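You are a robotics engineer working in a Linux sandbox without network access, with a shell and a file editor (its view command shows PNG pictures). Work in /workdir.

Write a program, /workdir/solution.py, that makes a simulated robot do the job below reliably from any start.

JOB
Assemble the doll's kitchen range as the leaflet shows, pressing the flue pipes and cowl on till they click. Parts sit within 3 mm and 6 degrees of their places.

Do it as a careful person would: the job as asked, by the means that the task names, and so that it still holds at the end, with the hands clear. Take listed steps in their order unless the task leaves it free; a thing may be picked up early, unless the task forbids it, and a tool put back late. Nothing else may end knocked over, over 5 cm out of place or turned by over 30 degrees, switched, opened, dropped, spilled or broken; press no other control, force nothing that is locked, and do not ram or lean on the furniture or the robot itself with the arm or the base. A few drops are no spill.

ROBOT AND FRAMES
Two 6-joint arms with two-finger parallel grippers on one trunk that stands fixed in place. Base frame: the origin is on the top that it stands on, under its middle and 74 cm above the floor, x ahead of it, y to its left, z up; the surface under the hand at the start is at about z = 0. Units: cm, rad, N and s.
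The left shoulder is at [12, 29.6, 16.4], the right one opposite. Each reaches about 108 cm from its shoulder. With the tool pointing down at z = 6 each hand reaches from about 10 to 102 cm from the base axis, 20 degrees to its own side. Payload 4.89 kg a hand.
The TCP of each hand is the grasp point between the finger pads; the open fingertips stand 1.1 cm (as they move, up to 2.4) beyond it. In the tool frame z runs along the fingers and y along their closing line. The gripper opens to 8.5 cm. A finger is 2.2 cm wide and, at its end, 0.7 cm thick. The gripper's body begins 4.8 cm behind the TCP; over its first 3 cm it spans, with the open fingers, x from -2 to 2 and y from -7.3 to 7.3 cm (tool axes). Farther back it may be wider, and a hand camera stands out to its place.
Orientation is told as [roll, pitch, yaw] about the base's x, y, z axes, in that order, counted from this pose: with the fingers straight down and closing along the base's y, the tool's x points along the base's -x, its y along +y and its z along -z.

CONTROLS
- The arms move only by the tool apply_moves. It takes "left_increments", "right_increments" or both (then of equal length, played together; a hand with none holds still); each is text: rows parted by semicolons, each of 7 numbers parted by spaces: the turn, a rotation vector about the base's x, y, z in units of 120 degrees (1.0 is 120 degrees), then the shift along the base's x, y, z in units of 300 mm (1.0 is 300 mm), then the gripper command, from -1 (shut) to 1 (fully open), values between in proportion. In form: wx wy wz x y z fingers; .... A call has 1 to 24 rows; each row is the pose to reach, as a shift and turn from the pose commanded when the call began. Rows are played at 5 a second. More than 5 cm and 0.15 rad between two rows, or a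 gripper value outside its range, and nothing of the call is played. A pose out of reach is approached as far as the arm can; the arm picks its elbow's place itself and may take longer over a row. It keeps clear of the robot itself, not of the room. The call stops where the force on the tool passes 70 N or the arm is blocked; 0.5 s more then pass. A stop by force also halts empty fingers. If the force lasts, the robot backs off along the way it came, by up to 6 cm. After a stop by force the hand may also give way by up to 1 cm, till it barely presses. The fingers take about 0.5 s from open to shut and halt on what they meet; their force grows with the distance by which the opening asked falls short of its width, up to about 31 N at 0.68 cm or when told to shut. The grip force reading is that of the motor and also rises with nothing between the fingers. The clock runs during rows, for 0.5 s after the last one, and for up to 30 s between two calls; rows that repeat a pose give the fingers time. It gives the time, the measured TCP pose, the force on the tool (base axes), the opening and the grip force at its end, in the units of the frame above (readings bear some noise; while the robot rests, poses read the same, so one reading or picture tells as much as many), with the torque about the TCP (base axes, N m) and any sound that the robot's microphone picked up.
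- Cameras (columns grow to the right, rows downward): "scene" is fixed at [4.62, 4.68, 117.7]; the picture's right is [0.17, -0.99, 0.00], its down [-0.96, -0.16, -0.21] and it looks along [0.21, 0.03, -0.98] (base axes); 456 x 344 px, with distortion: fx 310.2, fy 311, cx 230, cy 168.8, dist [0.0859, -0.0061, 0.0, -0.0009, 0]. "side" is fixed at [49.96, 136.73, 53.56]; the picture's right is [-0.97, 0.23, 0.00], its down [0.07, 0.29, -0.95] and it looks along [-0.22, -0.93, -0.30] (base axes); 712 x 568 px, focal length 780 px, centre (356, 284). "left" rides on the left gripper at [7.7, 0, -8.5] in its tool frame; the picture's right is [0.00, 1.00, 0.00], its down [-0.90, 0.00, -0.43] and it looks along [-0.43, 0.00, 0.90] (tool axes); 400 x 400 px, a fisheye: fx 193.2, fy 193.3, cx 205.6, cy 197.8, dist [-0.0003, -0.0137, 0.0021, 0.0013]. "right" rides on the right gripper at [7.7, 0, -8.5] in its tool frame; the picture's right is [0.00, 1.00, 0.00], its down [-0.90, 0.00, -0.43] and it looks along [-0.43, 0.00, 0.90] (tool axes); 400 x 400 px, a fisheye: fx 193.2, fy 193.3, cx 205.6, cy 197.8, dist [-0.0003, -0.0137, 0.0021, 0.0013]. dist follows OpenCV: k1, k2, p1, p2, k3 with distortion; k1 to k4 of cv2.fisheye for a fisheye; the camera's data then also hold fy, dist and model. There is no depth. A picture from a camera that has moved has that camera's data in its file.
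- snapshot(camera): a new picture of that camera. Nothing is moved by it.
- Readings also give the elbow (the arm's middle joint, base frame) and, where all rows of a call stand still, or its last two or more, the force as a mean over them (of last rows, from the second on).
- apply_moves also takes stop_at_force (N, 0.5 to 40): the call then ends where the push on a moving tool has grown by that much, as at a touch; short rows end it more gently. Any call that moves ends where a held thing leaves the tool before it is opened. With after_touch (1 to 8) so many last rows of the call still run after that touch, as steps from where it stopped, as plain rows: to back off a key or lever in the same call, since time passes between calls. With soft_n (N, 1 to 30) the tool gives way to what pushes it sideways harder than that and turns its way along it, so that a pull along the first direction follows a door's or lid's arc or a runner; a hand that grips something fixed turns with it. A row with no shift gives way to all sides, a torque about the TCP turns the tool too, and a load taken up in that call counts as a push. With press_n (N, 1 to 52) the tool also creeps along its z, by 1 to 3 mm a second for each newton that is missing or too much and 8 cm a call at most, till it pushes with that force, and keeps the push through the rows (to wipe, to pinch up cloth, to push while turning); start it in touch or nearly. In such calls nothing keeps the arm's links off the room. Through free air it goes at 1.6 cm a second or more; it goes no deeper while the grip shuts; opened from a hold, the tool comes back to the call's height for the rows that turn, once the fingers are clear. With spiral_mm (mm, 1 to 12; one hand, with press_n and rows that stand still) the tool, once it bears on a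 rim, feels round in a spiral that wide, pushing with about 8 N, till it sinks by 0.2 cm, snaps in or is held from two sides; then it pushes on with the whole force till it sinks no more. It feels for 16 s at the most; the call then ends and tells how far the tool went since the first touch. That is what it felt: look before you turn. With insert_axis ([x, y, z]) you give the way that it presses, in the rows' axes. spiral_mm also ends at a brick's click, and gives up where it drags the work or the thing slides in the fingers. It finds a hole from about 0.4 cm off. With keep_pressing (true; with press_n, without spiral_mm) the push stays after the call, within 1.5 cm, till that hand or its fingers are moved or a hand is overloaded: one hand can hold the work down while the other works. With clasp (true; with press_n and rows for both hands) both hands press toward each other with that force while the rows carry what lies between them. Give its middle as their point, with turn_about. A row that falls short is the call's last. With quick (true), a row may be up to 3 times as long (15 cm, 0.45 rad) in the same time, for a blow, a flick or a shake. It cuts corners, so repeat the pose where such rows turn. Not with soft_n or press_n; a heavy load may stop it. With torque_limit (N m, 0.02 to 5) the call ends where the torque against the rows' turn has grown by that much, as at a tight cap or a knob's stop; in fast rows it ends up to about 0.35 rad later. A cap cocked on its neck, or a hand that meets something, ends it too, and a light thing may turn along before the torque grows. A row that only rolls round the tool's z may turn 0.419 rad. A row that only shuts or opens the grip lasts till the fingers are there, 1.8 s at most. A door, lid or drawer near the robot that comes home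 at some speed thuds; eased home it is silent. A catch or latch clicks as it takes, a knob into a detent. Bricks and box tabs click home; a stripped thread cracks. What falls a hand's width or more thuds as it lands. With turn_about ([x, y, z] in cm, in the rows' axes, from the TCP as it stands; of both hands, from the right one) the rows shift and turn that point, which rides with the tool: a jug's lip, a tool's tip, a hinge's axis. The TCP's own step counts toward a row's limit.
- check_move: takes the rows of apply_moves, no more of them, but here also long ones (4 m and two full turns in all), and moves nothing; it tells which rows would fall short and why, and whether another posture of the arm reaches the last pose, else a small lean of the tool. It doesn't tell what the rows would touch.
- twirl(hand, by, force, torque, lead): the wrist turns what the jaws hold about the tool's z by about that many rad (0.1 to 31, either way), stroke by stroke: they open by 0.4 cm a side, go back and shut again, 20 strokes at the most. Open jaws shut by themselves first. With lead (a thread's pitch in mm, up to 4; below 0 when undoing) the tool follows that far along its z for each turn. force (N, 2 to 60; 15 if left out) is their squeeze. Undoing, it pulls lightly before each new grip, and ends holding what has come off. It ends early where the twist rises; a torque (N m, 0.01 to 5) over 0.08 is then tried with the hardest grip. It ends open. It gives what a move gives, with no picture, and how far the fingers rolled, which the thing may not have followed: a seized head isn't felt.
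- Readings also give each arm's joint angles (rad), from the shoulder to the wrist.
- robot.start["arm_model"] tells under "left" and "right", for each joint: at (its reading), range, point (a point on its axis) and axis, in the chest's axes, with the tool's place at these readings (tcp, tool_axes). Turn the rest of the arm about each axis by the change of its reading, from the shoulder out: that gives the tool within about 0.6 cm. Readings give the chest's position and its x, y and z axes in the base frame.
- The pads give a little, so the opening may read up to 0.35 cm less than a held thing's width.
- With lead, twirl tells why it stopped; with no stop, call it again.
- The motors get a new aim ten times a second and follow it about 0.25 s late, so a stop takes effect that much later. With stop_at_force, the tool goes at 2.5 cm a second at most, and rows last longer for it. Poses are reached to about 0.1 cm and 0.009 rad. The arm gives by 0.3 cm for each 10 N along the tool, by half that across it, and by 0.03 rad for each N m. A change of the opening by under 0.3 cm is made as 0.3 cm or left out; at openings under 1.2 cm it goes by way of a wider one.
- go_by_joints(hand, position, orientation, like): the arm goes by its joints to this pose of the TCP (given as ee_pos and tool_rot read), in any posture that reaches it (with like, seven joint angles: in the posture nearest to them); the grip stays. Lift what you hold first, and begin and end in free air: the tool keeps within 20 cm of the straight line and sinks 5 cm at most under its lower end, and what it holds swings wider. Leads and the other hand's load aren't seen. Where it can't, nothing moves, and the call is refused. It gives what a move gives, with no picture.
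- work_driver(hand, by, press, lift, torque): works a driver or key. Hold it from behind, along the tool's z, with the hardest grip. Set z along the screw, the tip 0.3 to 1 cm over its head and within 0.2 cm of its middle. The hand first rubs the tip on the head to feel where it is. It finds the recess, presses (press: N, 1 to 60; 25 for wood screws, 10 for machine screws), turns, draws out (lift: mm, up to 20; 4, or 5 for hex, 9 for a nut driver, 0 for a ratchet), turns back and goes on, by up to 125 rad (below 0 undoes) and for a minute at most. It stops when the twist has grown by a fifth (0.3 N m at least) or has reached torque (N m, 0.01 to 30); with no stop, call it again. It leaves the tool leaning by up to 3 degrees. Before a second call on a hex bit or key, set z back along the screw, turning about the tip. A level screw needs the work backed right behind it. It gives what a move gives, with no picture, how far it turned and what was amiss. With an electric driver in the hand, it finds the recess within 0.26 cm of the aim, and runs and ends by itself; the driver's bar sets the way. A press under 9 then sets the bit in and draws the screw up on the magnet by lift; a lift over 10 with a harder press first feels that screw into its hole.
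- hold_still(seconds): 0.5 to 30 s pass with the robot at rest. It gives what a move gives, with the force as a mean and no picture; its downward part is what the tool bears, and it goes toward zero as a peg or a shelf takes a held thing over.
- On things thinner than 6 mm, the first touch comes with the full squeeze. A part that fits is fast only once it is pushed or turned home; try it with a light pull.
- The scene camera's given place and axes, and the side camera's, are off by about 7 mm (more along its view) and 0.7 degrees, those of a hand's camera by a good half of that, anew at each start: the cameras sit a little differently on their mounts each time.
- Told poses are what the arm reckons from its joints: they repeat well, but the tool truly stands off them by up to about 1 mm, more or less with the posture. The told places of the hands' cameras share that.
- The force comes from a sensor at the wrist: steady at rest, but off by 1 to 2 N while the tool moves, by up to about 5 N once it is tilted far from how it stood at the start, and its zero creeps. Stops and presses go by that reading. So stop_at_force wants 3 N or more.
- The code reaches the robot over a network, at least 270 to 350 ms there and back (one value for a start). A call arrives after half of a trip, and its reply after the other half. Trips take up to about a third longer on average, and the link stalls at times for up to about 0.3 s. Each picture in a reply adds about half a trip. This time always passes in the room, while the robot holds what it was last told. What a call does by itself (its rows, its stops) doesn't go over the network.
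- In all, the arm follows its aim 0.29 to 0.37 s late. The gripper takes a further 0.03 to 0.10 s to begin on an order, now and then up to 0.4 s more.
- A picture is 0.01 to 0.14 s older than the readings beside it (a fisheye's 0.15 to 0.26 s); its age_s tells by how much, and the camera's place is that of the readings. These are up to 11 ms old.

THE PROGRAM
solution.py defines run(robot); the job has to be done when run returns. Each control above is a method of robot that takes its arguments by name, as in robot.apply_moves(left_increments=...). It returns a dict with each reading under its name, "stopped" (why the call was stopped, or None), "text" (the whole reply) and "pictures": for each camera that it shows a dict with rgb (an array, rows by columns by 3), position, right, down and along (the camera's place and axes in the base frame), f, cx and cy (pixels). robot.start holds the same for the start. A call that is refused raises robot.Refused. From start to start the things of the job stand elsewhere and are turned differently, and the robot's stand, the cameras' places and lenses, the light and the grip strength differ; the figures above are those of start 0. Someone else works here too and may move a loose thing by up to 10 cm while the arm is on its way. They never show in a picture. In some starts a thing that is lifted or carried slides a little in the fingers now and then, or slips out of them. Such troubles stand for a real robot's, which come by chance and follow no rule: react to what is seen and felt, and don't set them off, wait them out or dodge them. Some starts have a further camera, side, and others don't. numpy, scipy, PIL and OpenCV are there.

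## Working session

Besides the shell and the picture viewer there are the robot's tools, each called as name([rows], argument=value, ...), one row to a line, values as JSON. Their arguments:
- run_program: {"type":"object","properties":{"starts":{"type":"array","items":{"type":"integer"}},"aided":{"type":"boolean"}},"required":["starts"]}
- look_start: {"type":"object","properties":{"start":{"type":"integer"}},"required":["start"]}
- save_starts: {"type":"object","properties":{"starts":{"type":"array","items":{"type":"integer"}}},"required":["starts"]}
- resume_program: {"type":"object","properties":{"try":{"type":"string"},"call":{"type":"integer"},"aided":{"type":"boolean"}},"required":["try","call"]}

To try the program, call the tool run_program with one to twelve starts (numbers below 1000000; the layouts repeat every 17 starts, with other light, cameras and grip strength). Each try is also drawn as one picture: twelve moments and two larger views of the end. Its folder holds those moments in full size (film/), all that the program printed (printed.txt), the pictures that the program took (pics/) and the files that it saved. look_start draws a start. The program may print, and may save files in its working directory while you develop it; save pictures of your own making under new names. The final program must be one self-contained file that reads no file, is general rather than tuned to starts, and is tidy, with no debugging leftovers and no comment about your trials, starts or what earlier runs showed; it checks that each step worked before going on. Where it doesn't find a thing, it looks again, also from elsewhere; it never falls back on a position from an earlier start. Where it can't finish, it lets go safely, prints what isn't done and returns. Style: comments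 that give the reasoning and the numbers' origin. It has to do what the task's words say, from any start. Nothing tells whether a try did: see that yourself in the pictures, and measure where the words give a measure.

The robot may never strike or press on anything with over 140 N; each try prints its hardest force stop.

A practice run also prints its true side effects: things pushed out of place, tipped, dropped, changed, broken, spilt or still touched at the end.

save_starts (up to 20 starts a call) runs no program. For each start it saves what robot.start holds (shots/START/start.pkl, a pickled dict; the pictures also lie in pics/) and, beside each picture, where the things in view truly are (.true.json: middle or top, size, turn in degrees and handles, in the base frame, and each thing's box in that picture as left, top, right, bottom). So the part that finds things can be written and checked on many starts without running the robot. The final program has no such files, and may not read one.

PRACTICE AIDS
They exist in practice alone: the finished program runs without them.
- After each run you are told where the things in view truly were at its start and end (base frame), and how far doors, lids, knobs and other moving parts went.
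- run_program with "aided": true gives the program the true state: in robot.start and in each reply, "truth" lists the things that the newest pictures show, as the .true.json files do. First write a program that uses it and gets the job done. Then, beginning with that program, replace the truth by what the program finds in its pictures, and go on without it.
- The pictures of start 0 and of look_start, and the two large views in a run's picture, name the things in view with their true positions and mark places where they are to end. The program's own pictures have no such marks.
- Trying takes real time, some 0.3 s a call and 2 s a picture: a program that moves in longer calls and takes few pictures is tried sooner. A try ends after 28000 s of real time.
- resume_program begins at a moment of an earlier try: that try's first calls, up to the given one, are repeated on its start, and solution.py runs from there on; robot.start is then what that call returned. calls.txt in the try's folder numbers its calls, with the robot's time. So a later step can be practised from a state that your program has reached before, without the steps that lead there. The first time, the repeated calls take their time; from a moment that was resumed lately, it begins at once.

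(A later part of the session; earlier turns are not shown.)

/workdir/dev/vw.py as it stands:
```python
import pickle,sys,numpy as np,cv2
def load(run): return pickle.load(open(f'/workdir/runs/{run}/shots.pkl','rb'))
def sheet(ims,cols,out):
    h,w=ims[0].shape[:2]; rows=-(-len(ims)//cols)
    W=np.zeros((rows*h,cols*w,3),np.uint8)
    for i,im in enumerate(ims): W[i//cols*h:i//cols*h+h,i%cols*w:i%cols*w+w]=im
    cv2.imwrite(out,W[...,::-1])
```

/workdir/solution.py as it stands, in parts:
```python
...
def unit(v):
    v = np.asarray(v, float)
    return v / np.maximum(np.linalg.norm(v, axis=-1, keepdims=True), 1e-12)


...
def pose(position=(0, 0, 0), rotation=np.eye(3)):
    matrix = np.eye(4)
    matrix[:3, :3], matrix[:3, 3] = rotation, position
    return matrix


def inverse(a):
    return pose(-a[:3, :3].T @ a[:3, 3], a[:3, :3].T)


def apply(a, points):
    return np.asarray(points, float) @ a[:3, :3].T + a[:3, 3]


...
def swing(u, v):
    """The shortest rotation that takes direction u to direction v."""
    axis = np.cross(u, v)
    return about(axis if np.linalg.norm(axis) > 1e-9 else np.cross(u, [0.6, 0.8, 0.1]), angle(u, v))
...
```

run_program(starts=[0], aided=true)

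```text
start 0: the program ran to its end; ended at 516 s after 234 calls; force stops 0; side effects: none; picture: runs/004_start0/film.png
truly, at the start (base frame, cm): fire grate middle [18.4, 20.5, 1.6], turned 178.0 degrees; glowing coal heap middle [22.4, 37.9, 1.8], turned -165.0 degrees; loaf tin middle [2.7, 26.9, 1.1], turned 163.0 degrees; ash pan middle [28.0, 25.9, 1.8], turned 50.0 degrees; fire door panel middle [38.3, 39.8, 1.3], turned -114.0 degrees; oven door panel middle [37.0, 32.0, 3.7], turned -90.0 degrees; hob plate middle [39.1, 19.5, 1.9], turned -90.0 degrees; hotplate cover middle [10.4, -16.1, 1.1], turned 139.0 degrees; stew pot middle [23.2, -30.3, 2.2], turned 165.0 degrees; stew pot lid middle [9.9, 10.8, 1.0], turned -76.0 degrees; tiny kettle middle [43.6, 5.9, 3.0], turned -128.0 degrees; long flue pipe middle [38.9, -2.9, 1.7], turned -162.0 degrees; brass flue pipe middle [34.7, -16.2, 1.7], turned -116.0 degrees; flue cowl middle [41.4, -13.8, 2.0], turned -12.0 degrees; range leaflet middle [61.4, 2.4, 13.3], turned -90.0 degrees; beige project board middle [33.5, 7.0, 1.1], turned -90.0 degrees
truly, at the end (base frame, cm): fire grate middle [18.4, 20.5, 1.6], turned 178.0 degrees; glowing coal heap middle [22.4, 37.9, 1.8], turned -165.0 degrees; loaf tin middle [2.7, 26.9, 1.1], turned 163.0 degrees; ash pan middle [28.0, 25.9, 1.8], turned 50.0 degrees; fire door panel middle [38.3, 39.8, 1.3], turned -114.0 degrees; oven door panel middle [37.0, 32.0, 3.7], turned -90.0 degrees; hob plate middle [39.1, 19.5, 1.9], turned -90.0 degrees; hotplate cover middle [10.4, -16.1, 1.1], turned 139.0 degrees; stew pot middle [23.2, -30.3, 2.2], turned 165.0 degrees; stew pot lid middle [9.9, 10.8, 1.0], turned -76.0 degrees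; tiny kettle middle [43.6, 5.9, 3.0], turned -128.0 degrees; long flue pipe middle [38.9, -2.9, 1.7], turned -162.0 degrees; brass flue pipe middle [34.7, -16.2, 1.7], turned -116.0 degrees; flue cowl middle [41.4, -13.8, 2.0], turned -12.0 degrees
 4.9] 16.24 90.7 None ['arm can: row 1 (row 1: the arm would meet the other arm; short by 1.4 cm and 0.14 rad)']
no view stew pot lid 90 18
no view fire grate 90 25
short left [24.9 22.2  3.6] 11.32 109.3 None ["rm can: row 1 (row 1: the arm would meet the robot's body; short by 0.3 cm and 0.122 rad)"]
short left [25.  22.4  6.5] 9.65 110.9 None ["rm can: row 1 (row 1: the arm would meet the robot's body; short by 0.3 cm and 0.14 rad)"]
short left [30.8 37.9  2.7] 1.55 0.5 None ["rm can: row 15 (row 15: the arm would meet the robot's body; short by 1.5 cm and 0.0 rad)"]
short left [30.8 37.9  3.7] 0.54 0.5 None ["rm can: row 1 (row 1: the arm would meet the robot's body; short by 0.6 cm and 0.0 rad)"]
short left [22.5 31.9  4.1] 10.05 90.2 None ["rm can: row 1 (row 1: the arm would meet the robot's body; short by 0.9 cm and 0.122 rad)"]
short left [17.6 37.9  3.7] 1.67 29.0 None []
short left [18.  37.9  6.7] 0.31 1.2 None []
short left [22.5 44.8  6.6] 4.16 35.1 None ["rm can: row 7 (row 7: the arm would meet the robot's body; short by 1.1 cm and 0.157 rad)"]
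short left [23.2 44.7  8.8] 5.85 39.3 None ["rm can: row 1 (row 1: the arm would meet the robot's body; short by 1.0 cm and 0.14 rad)"]
short left [27.  44.8  7. ] 8.15 60.4 None ["rm can: row 1 (row 1: the arm would meet the robot's body; short by 1.0 cm and 0.14 rad)"]
short left [19.7 42.6  4.8] 0.42 24.5 None ["rm can: row 1 (row 1: the arm would meet the robot's body; short by 0.1 cm and 0.14 rad)"]
short left [38.3 49.6  2.4] 20.32 54.0 None ["rm can: row 1 (row 1: the arm would meet the robot's body; short by 1.0 cm and 0.0 rad)"]
no view fire door panel 156 20
no view oven door panel 180 25
short left [39.8 27.1  7.1] 1.72 0.4 None ["rm can: row 14 (row 14: the arm would meet the robot's body; short by 1.8 cm and 0.0 rad)"]
short left [-1.4 30.8  4.5] 4.15 25.7 None ["rm can: row 3 (row 3: the arm would meet the robot's body; short by 0.4 cm and 0.035 rad)"]
short left [-2.1 29.9  7.2] 4.73 26.0 None ["rm can: row 1 (row 1: the arm would meet the robot's body; short by 1.5 cm and 0.14 rad)"]
short left [-1.1 30.   5. ] 3.34 25.9 None ["rm can: row 1 (row 1: the arm would meet the robot's body; short by 1.1 cm and 0.14 rad)"]
short left [-1.8 29.1  7.7] 4.48 26.0 None ["rm can: row 1 (row 1: the arm would meet the robot's body; short by 1.4 cm and 0.14 rad)"]
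short left [-0.8 29.2  5.5] 2.65 25.9 None ["rm can: row 1 (row 1: the arm would meet the robot's body; short by 0.9 cm and 0.14 rad)"]
```

```bash
cd /workdir; head -42 runs/004_start0/printed.txt | cut -c1-190; python3 -c "
import sys; sys.path.insert(0,'dev')
from vw import *
S=load('004_start0')
print([(i,s['tag']) for i,s in enumerate(S)])
sheet([s['rgb'][::-1,::-1] for s in S[7:22]],5,'/tmp/a.png')
"
```

```text
err [ 0.   -0.04  0.01] [0.0, -0.004, 0.0] 6.6
    [ 0.02 -0.04  0.01] [0.002, 0.0, 0.0] [0.2, -1.1, -0.3] 8.1
    [ 0.02 -0.04  0.01] [0.002, 0.0, 0.0] [-0.1, -1.1, -0.6] 9.5
    [ 0.02 -0.04  0.01] [0.002, 0.0, 0.0] [0.1, -1.0, -0.5] 11.1
err [-0.05  0.04 -0.03] [0.0, 0.0, 0.0] 12.3
    [-0.03  0.02 -0.04] [0.002, 0.0, 0.0] [-0.5, -0.6, 0.4] 13.8
    [-0.03  0.02 -0.03] [0.002, 0.0, 0.0] [-0.2, -0.2, 0.3] 15.2
    [-0.03  0.02 -0.03] [0.002, 0.0, 0.0] [-0.3, -0.2, 0.3] 16.7
err [0.04 0.03 0.  ] [-0.009, -0.001, 0.0] 18.0
    [0.05 0.04 0.01] [-0.007, -0.001, 0.0] [-0.7, -0.4, -0.4] 19.4
    [0.05 0.04 0.01] [-0.007, -0.001, 0.0] [-0.4, -0.1, -0.6] 20.7
    [0.05 0.04 0.01] [-0.007, -0.001, 0.0] [-0.7, 0.0, -0.6] 22.1
1 8.52 0.1 33.1
0.6 6.79 0.0 35.3
0.2 5.12 0.0 37.3
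-0.2 3.4 0.0 39.4
-0.6 1.73 0.2 41.4
-0.8 0.84 0.1 43.4
-1 0.0 24.9 45.4
no view brass flue pipe 240 20
short right [  0.7 -16.1   2.5] 20.38 78.1 None ["arm can: row 1 (row 1: the arm would meet the robot's body; short by 0.6 cm and 0.122 rad)"]
short right [  1.6 -20.2   2.5] 17.33 54.8 None ["arm can: row 1 (row 1: the arm would meet the robot's body; short by 0.4 cm and 0.14 rad)"]
short right [ 10.4 -25.9   2.2] 7.53 26.9 None ["arm can: row 2 (row 2: the arm would meet the robot's body; short by 1.9 cm and 0.14 rad)"]
short right [  0.7 -16.1   3.5] 20.21 78.1 None ["arm can: row 1 (row 1: the arm would meet the robot's body; short by 0.5 cm and 0.122 rad)"]
short right [  1.6 -20.2   3.5] 17.13 54.8 None ["arm can: row 1 (row 1: the arm would meet the robot's body; short by 0.4 cm and 0.14 rad)"]
short right [  5.6 -16.1   3. ] 11.03 105.9 None ["arm can: row 1 (row 1: the arm would meet the robot's body; short by 0.3 cm and 0.122 rad)"]
short right [  6.6 -16.1   3.3] 10.58 105.9 None ["arm can: row 1 (row 1: the arm would meet the robot's body; short by 0.3 cm and 0.14 rad)"]
short right [  6.9 -16.1   6.3] 9.89 108.7 None ["arm can: row 1 (row 1: the arm would meet the robot's body; short by 0.3 cm and 0.122 rad)"]
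short right [  7.1 -13.6   5.8] 12.31 126.7 None ["arm can: row 1 (row 1: the arm would meet the robot's body; short by 0.4 cm and 0.122 rad)"]
short right [  7.1 -18.6   5.8] 7.47 92.4 None ["arm can: row 1 (row 1: the arm would meet the robot's body; short by 0.8 cm and 0.122 rad)"]
short right [  7.5 -16.1   3.6] 10.18 105.4 None ["arm can: row 1 (row 1: the arm would meet the robot's body; short by 0.3 cm and 0.122 rad)"]
short right [  7.9 -16.1   6.6] 9.59 108.3 None ["arm can: row 1 (row 1: the arm would meet the robot's body; short by 0.3 cm and 0.122 rad)"]
short right [  8.  -13.6   6.1] 12.08 126.3 None ["arm can: row 1 (row 1: the arm would meet the robot's body; short by 0.4 cm and 0.122 rad)"]
short right [  8.  -18.6   6.1] 7.12 92.4 None ["arm can: row 1 (row 1: the arm would meet the robot's body; short by 0.8 cm and 0.14 rad)"]
short right [  9.2 -12.6   8.6] 13.03 131.9 None ["arm can: row 1 (row 1: the arm would meet the robot's body; short by 0.5 cm and 0.14 rad)"]
short right [  9.2 -19.6   8.6] 6.17 94.6 None ["arm can: row 1 (row 1: the arm would meet the robot's body; short by 0.6 cm and 0.14 rad)"]
short right [ 9.9 -9.7  6.6] 15.74 152.2 None ["arm can: row 1 (row 1: the arm would meet the robot's body; short by 0.7 cm and 0.14 rad)"]
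short right [  9.9 -22.5   6.6] 3.0 79.7 None ["arm can: row 1 (row 1: the arm would meet the robot's body; short by 0.6 cm and 0.14 rad)"]
short right [11.4 -8.6  8. ] 16.95 157.8 None ["arm can: row 1 (row 1: the arm would meet the robot's body; short by 0.8 cm and 0.14 rad)"]
short right [ 11.4 -23.6   8. ] 2.65 81.2 None ["arm can: row 1 (row 1: the arm would meet the robot's body; short by 0.4 cm and 0.14 rad)"]
short right [  8.5 -16.1   4. ] 9.9 105.4 None ["arm can: row 1 (row 1: the arm would meet the robot's body; short by 0.3 cm and 0.122 rad)"]
short right [  8.8 -16.1   6.9] 9.43 108.3 None ["arm can: row 1 (row 1: the arm would meet the robot's body; short by 0.3 cm and 0.122 rad)"]
[(0, 'grip1.0'), (1, 'grip0.6'), (2, 'grip0.2'), (3, 'grip-0.2'), (4, 'grip-0.6'), (5, 'grip-0.8'), (6, 'grip-1.0'), (7, 'range az180 el88 d7'), (8, 'range az180 el55 d7'), (9, 'range az180 el28 d14'), (10, 'range az0 el55 d7'), (11, 'range az125 el45 d12'), (12, 'range az235 el45 d8'), (13, 'range az180 el88 d7'), (14, 'range az180 el55 d7'), (15, 'range az180 el28 d14'), (16, 'range az0 el55 d7'), (17, 'range az125 el45 d7'), (18, 'range az235 el45 d7'), (19, 'range az270 el20 d7'), (20, 'range az90 el25 d7'), (21, 'range az0 el25 d10'), (22, 'hob plate az180 el88 d7'), (23, 'hob plate az180 el25 d7'), (24, 'hob plate az270 el20 d8'), (25, 'hob plate az0 el25 d7'), (26, 'tiny kettle az180 el88 d7'), (27, 'tiny kettle az142 el15 d7'), (28, 'tiny kettle az232 el15 d9'), (29, 'long flue pipe az180 el88 d7'), (30, 'long flue pipe az288 el20 d7'), (31, 'long flue pipe az200 el25 d7'), (32, 'brass flue pipe az180 el88 d7'), (33, 'flue cowl az180 el15 d9'), (34, 'stew pot az180 el88 d9'), (35, 'stew pot az75 el20 d7'), (36, 'stew pot az20 el45 d7'), (37, 'hotplate cover az0 el88 d8'),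 (38, 'hotplate cover az0 el18 d10'), (39, 'hotplate cover az45 el45 d7'), (40, 'stew pot lid az0 el88 d12'), (41, 'stew pot lid az45 el45 d8'), (42, 'fire grate az0 el88 d7'), (43, 'fire grate az0 el55 d7'), (44, 'fire grate az270 el55 d7'), (45, 'ash pan az0 el88 d7'), (46, 'ash pan az50 el20 d7'), (47, 'ash pan az320 el25 d7'), (48, 'ash pan az230 el30 d7'), (49, 'glowing coal heap az0 el88 d12'), (50, 'glowing coal heap az0 el18 d7'), (51, 'glowing coal heap az300 el45 d8'), (52, 'fire door panel az0 el88 d8'), (53, 'fire door panel az246 el15 d12'), (54, 'fire door panel az66 el20 d7'), (55, 'fire door panel az336 el20 d7'), (56, 'oven door panel az180 el88 d7'), (57, 'oven door panel az0 el25 d7'), (58, 'oven door panel az120 el35 d7'), (59, 'loaf tin az0 el88 d12'), (60, 'loaf tin az343 el20 d14'), (61, 'loaf tin az290 el30 d9')]
```

View /tmp/a.png

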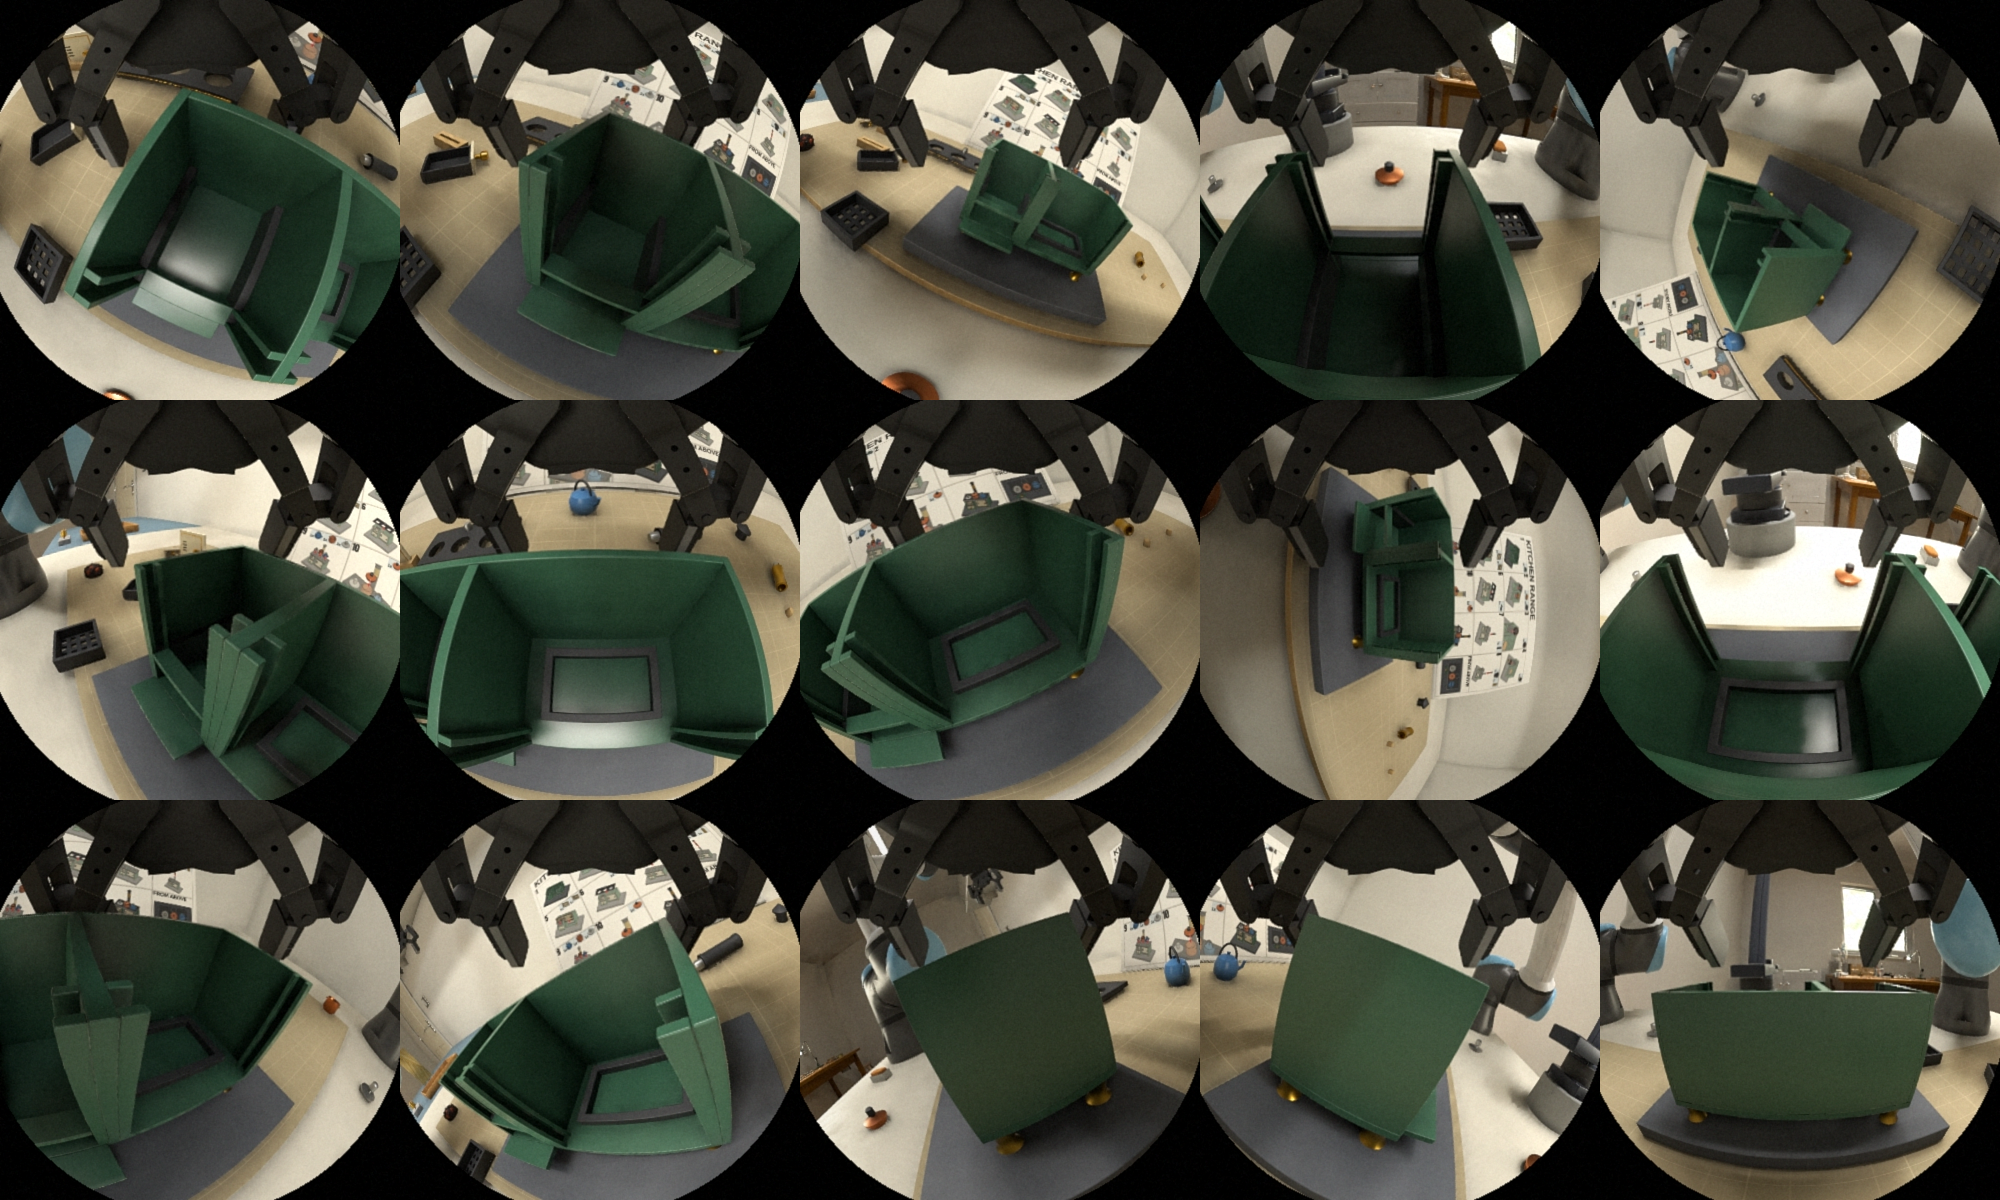

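```bash
cd /workdir; cat >> dev/vw.py <<'E'
def proj(s,P,M=None):
    R=np.column_stack([s['right'],s['down'],s['along']]); c=(np.atleast_2d(P)-s['position'])@R
    r=np.hypot(c[:,0],c[:,1]); t=np.arctan2(r,c[:,2]); k=s['dist']
    d=t*(1+k[0]*t**2+k[1]*t**4+k[2]*t**6+k[3]*t**8)/np.maximum(r,1e-9)
    return np.column_stack([s['f']*c[:,0]*d+s['cx'],s['fy']*c[:,1]*d+s['cy']])
def virt(s,target,half,n=330,gam=.75):
    a=np.array(target)-s['position']; D=np.linalg.norm(a); a/=D
    up=np.array([0,0,1.]) if abs(a[2])<.93 else np.array([1.,0,0])
    r=np.cross(a,up); r/=np.linalg.norm(r); d=np.cross(a,r)
    u=np.linspace(-half,half,n); U,V=np.meshgrid(u,u)
    P=np.array(target)+U[...,None]*r+V[...,None]*d
    m=proj(s,P.reshape(-1,3)).reshape(n,n,2).astype(np.float32)
    im=cv2.remap(s['rgb'],m[...,0],m[...,1],cv2.INTER_CUBIC)
    return (255*(im/255.)**gam).astype(np.uint8)
E
python3 -c "
import sys; sys.path.insert(0,'dev')
from vw import *
S=load('004_start0')
def f(i):
    s=S[i]; t=s['truth'][s['tag'].split(' az')[0]]
    im=virt(s,t['centre'],max(t['size'])*.6+.7); cv2.putText(im,str(i),(5,20),0,.7,(255,0,0),2); return im
sheet([f(i) for i in range(22,42)],5,'/tmp/a.png')
sheet([f(i) for i in range(42,62)],5,'/tmp/b.png')
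"
```

```text
(no output)
```

View /tmp/a.png

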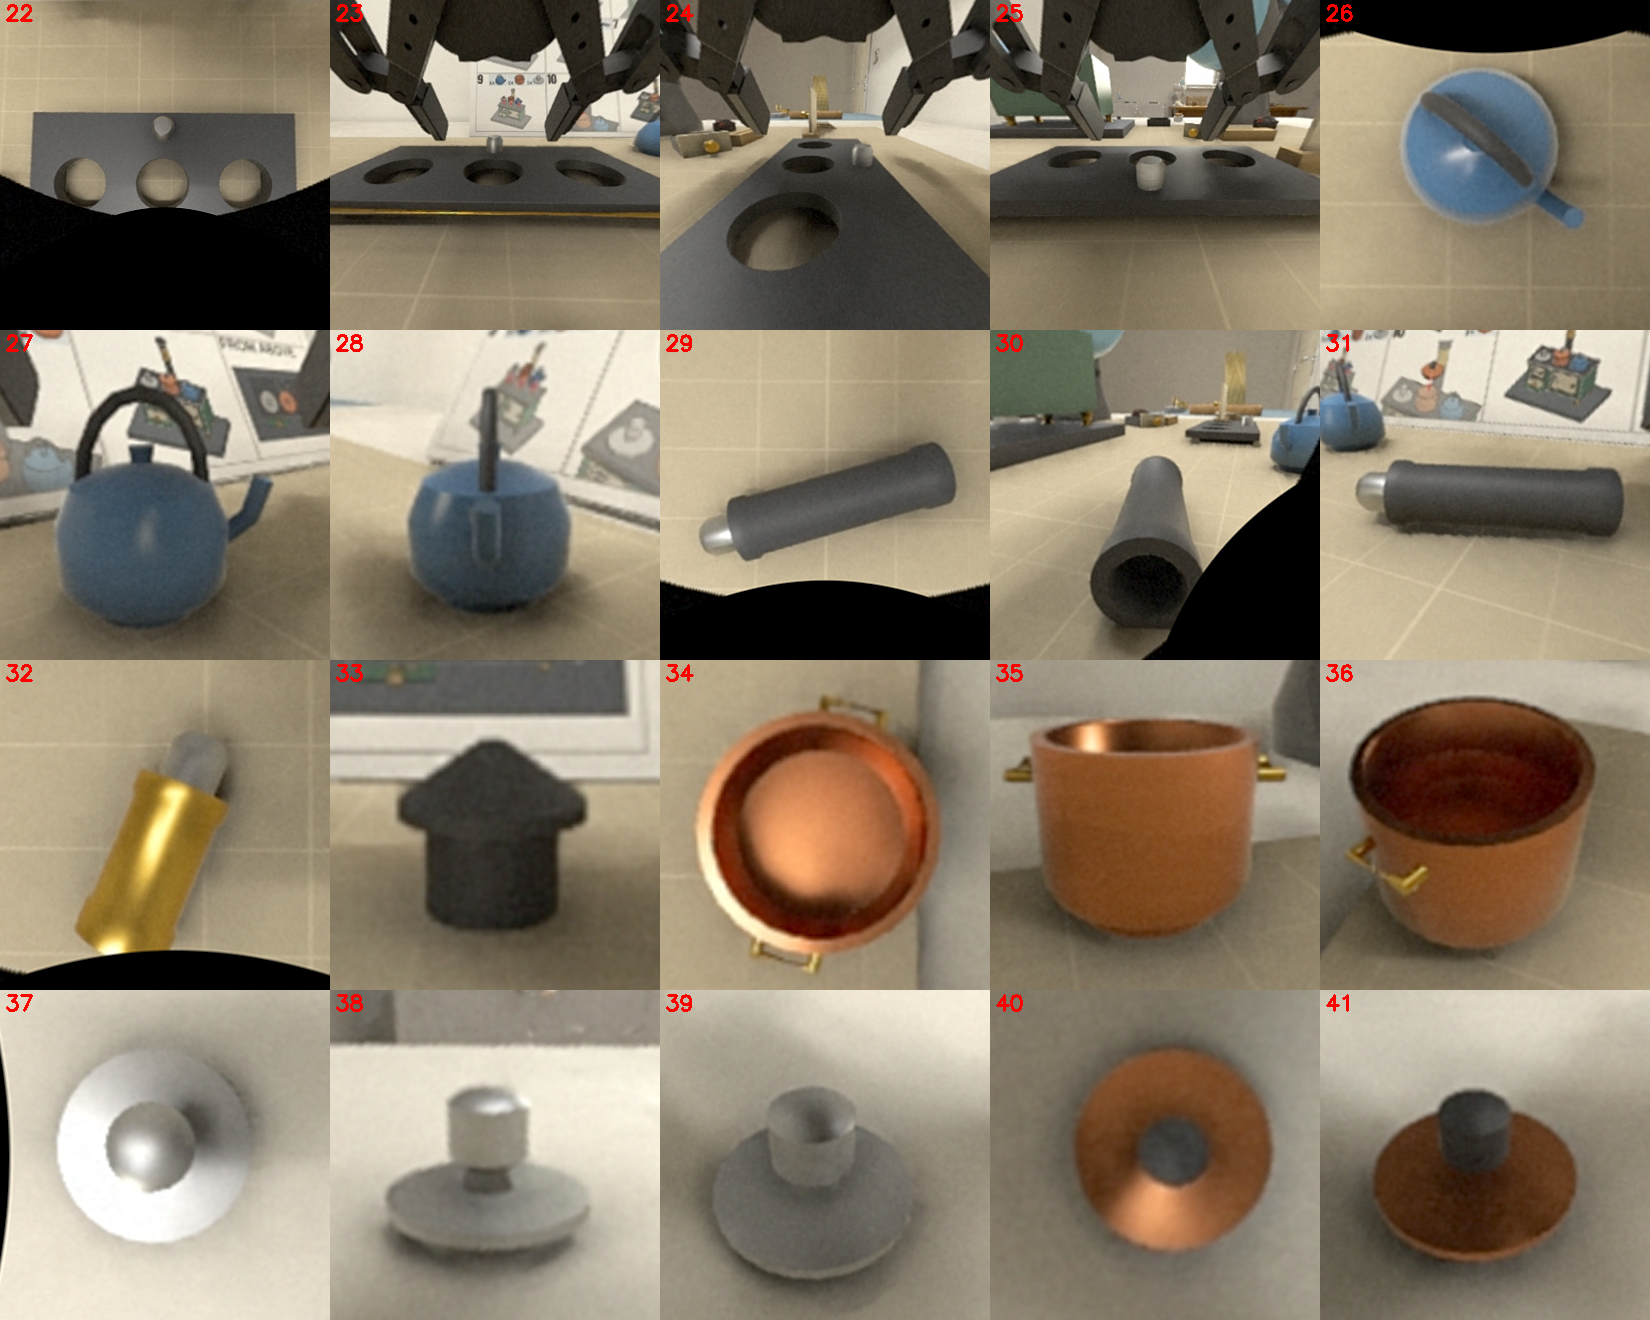

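View /tmp/b.png

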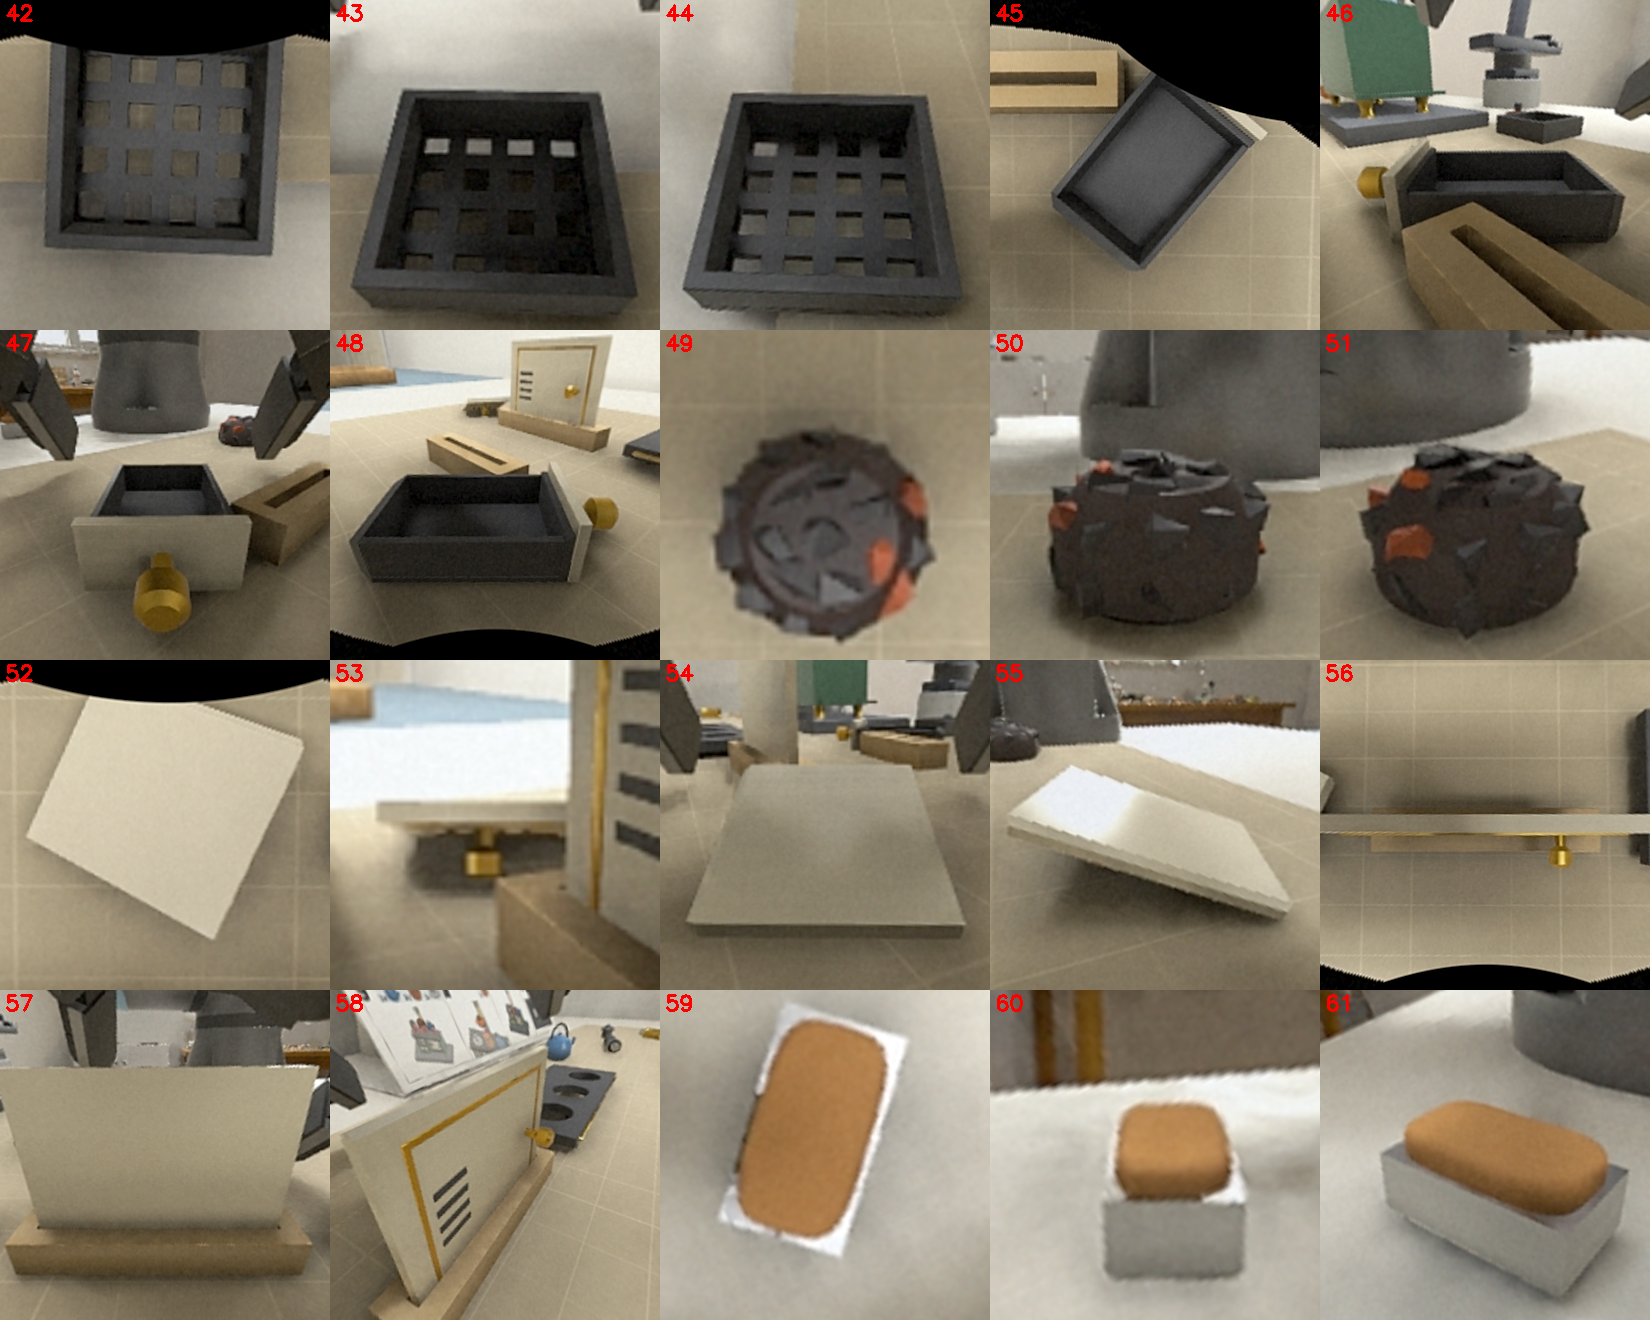

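```bash
cd /workdir
cat > src/20_shapes.py <<'E'


# --------------------------------------------------------------------------
# Shapes: unions of boxes and cones, less holes. They give the edges that a
# camera would see, the colour along each ray and the distance to a point.
# --------------------------------------------------------------------------

class Box:
    def __init__(self, xs, ys, zs, paint, at=np.eye(4)):
        corners = np.sort(np.array([xs, ys, zs], float), axis=1)
        self.at = at @ pose(corners.mean(axis=1))
        self.half = (corners[:, 1] - corners[:, 0]) / 2
        self.paint = paint

    def span(self, eye, rays):
        """Where the rays enter and leave the solid."""
        rays = np.where(np.abs(rays) < 1e-9, 1e-9, rays)
        middle, reach = -eye / rays, self.half / np.abs(rays)
        near, far = middle - reach, middle + reach
        return (np.maximum(np.maximum(near[:, 0], near[:, 1]), near[:, 2]),
                np.minimum(np.minimum(far[:, 0], far[:, 1]), far[:, 2]))

    def normals(self, points):
        return np.eye(3)[np.argmax(np.abs(points) - self.half, axis=1)] * np.sign(points)

    def distance(self, points):
        out = np.abs(points) - self.half
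        return np.linalg.norm(np.maximum(out, 0), axis=-1) + np.minimum(out.max(axis=-1), 0)

    def creases(self, step):
        points, tangents = [], []
        for axis in range(3):
            along = spread(self.half[axis], step)
            for signs in itertools.product((-1, 1), repeat=2):
                line = np.tile(np.insert(signs, axis, 0) * self.half, (len(along), 1))
                line[:, axis] = along
                points.append(line)
                tangents.append(np.tile(np.eye(3)[axis], (len(along), 1)))
        return np.vstack(points), np.vstack(tangents)

    def limbs(self, eye, step):
        return np.zeros((0, 3)), np.zeros((0, 3))


class Cone:
    def __init__(self, zs, radii, paint, at=np.eye(4)):
        self.at = at @ pose([0, 0, (zs[0] + zs[1]) / 2])
        self.radius = (radii[0] + radii[1]) / 2
        self.slope = (radii[1] - radii[0]) / (zs[1] - zs[0])
        self.half = np.array([max(radii), max(radii), abs(zs[1] - zs[0]) / 2])
        self.paint = paint

    def span(self, eye, rays):
        rise = np.where(np.abs(rays[:, 2]) < 1e-9, 1e-9, rays[:, 2])
        middle, reach = -eye[2] / rise, self.half[2] / np.abs(rise)
        radius, growth = self.radius + self.slope * eye[2], self.slope * rise
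        a = rays[:, 0] ** 2 + rays[:, 1] ** 2 - growth ** 2 + 1e-12
        b = rays[:, :2] @ eye[:2] - radius * growth
        square = b ** 2 - a * (eye[:2] @ eye[:2] - radius ** 2)
        root = np.sqrt(np.maximum(square, 0)) / np.abs(a)
        first, second = -b / a - root, -b / a + root
        # A ray that is steeper than the cone's side stays in it to one end.
        near = np.where(a > 0, first, np.where(growth > 0, second, -np.inf))
        far = np.where(a > 0, second, np.where(growth > 0, np.inf, first))
        far = np.where((square < 0) & (a > 0), -np.inf, far)
        return np.maximum(near, middle - reach), np.minimum(far, middle + reach)

    def outside(self, points):
        side = np.hypot(points[..., 0], points[..., 1]) - self.radius - self.slope * points[..., 2]
        return side / np.hypot(1, self.slope), np.abs(points[..., 2]) - self.half[2]

    def normals(self, points):
        side, end = self.outside(points)
        outward = unit(unit(points * [1, 1, 0]) - self.slope * Z)
        return np.where((side > end)[:, None], outward, np.sign(points[:, 2:]) * Z)

    def distance(self, points):
        side, end = self.outside(points)
        return np.hypot(np.maximum(side, 0), np.maximum(end, 0)) + np.minimum(np.maximum(side, end), 0)

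    def creases(self, step):
        points, tangents = [], []
        for z in (-self.half[2], self.half[2]):
            radius = self.radius + self.slope * z
            angles = spread(np.pi, step / max(radius, step))
            ring = np.column_stack([np.cos(angles), np.sin(angles), 0 * angles])
            points.append(radius * ring + z * Z)
            tangents.append(np.cross(Z, ring))
        return np.vstack(points), np.vstack(tangents)

    def limbs(self, eye, step):
        """The two lines along which the side turns away from the eye."""
        cosine = (self.radius + self.slope * eye[2]) / max(np.hypot(eye[0], eye[1]), 1e-9)
        z = spread(self.half[2], step / np.hypot(1, self.slope))[:, None]
        points, tangents = [], []
        for sign in (-1, 1):
            bearing = np.arctan2(eye[1], eye[0]) + sign * np.arccos(np.clip(cosine, -1, 1))
            outward = np.array([np.cos(bearing), np.sin(bearing), 0])
            points.append((self.radius + self.slope * z) * outward + z * Z)
            tangents.append(np.tile(unit(self.slope * outward + Z), (len(z), 1)))
        return np.vstack(points), np.vstack(tangents)


def spread(half, step):
    """Evenly spaced values in -half..half, about a step apart."""
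    count = max(1, int(2 * half / step + 0.487))
    return ((np.arange(count) + 0.5) / count * 2 - 1) * half


def lathe(profile, paint, at=np.eye(4)):
    """Cones through a list of (height, radius) about the z axis."""
    return [Cone((a[0], b[0]), (a[1], b[1]), paint, at)
            for a, b in zip(profile, profile[1:]) if b[0] != a[0]]


def wire(points, radius, paint):
    """Rods from point to point."""
    points = np.array(points, float)
    return [Cone((0, np.linalg.norm(b - a)), (radius, radius), paint, pose(a, swing(Z, b - a)))
            for a, b in zip(points, points[1:])]


class Shape:
    def __init__(self, solids, holes=(), step=0.16):
        self.solids, self.holes, self.step = list(solids), list(holes), step
        self.members = self.solids + self.holes
        self.into = [inverse(s.at) for s in self.members]
        self.paints = np.array([s.paint for s in self.members])
        creases = [s.creases(step) for s in self.members]
        self.points = np.vstack([apply(s.at, c[0]) for s, c in zip(self.members, creases)])
        self.tangents = np.vstack([c[1] @ s.at[:3, :3].T for s, c in zip(self.members, creases)])
        self.skin = self.points[np.abs(self.distance(self.points)) < 0.005]
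        self.low, self.high = self.skin.min(axis=0), self.skin.max(axis=0)
        self.centre = (self.low + self.high) / 2
        self.radius = np.linalg.norm(self.skin - self.centre, axis=1).max() + step

    def distance(self, points):
        each = [s.distance(apply(into, points)) for s, into in zip(self.members, self.into)]
        result = np.min(each[:len(self.solids)], axis=0)
        for hole in each[len(self.solids):]:
            result = np.maximum(result, -hole)
        return result

    def edges(self, eye):
        points, tangents = [self.points], [self.tangents]
        for solid, into in zip(self.members, self.into):
            if isinstance(solid, Cone):
                p, t = solid.limbs(apply(into, eye), self.step)
                points.append(apply(solid.at, p))
                tangents.append(t @ solid.at[:3, :3].T)
        return np.vstack(points), np.vstack(tangents)

    def cast(self, eye, rays):
        """Depth of the first hit along each unit ray, and the member hit."""
        spans = [s.span(apply(into, eye), rays @ s.at[:3, :3]) for s, into in zip(self.members, self.into)]
        count = len(self.solids)
        near, far = np.array([s[0] for s in spans[:count]]), np.array([s[1] for s in spans[:count]])
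        member = np.repeat(np.arange(count)[:, None], len(rays), axis=1)
        for index, (enter, leave) in enumerate(spans[count:], count):
            within = (near > enter) & (near < leave)
            near, member = np.where(within, leave, near), np.where(within, index, member)
        near = np.where((near < far) & (near > 0), near, np.inf)
        first, columns = np.argmin(near, axis=0), np.arange(len(rays))
        return near[first, columns], member[first, columns]

    def normals(self, points, member):
        result = np.zeros_like(points)
        for index in np.unique(member):
            solid, chosen = self.members[index], member == index
            sign = 1 if index < len(self.solids) else -1
            result[chosen] = sign * solid.normals(apply(self.into[index], points[chosen])) @ solid.at[:3, :3].T
        return result
E
python3 - <<'E'
import sys; sys.path.insert(0,'/workdir/dev')
from vw import *
S=load('004_start0')
g=lambda im:(255*(im/255.)**.55).astype(np.uint8)
a=[cv2.resize(g(S[i]['rgb'][200:400]),None,fx=3.6,fy=3.6,interpolation=cv2.INTER_CUBIC) for i in (0,4)]
sheet(a,1,'/tmp/a.png')
E
```

```text
(no output)
```

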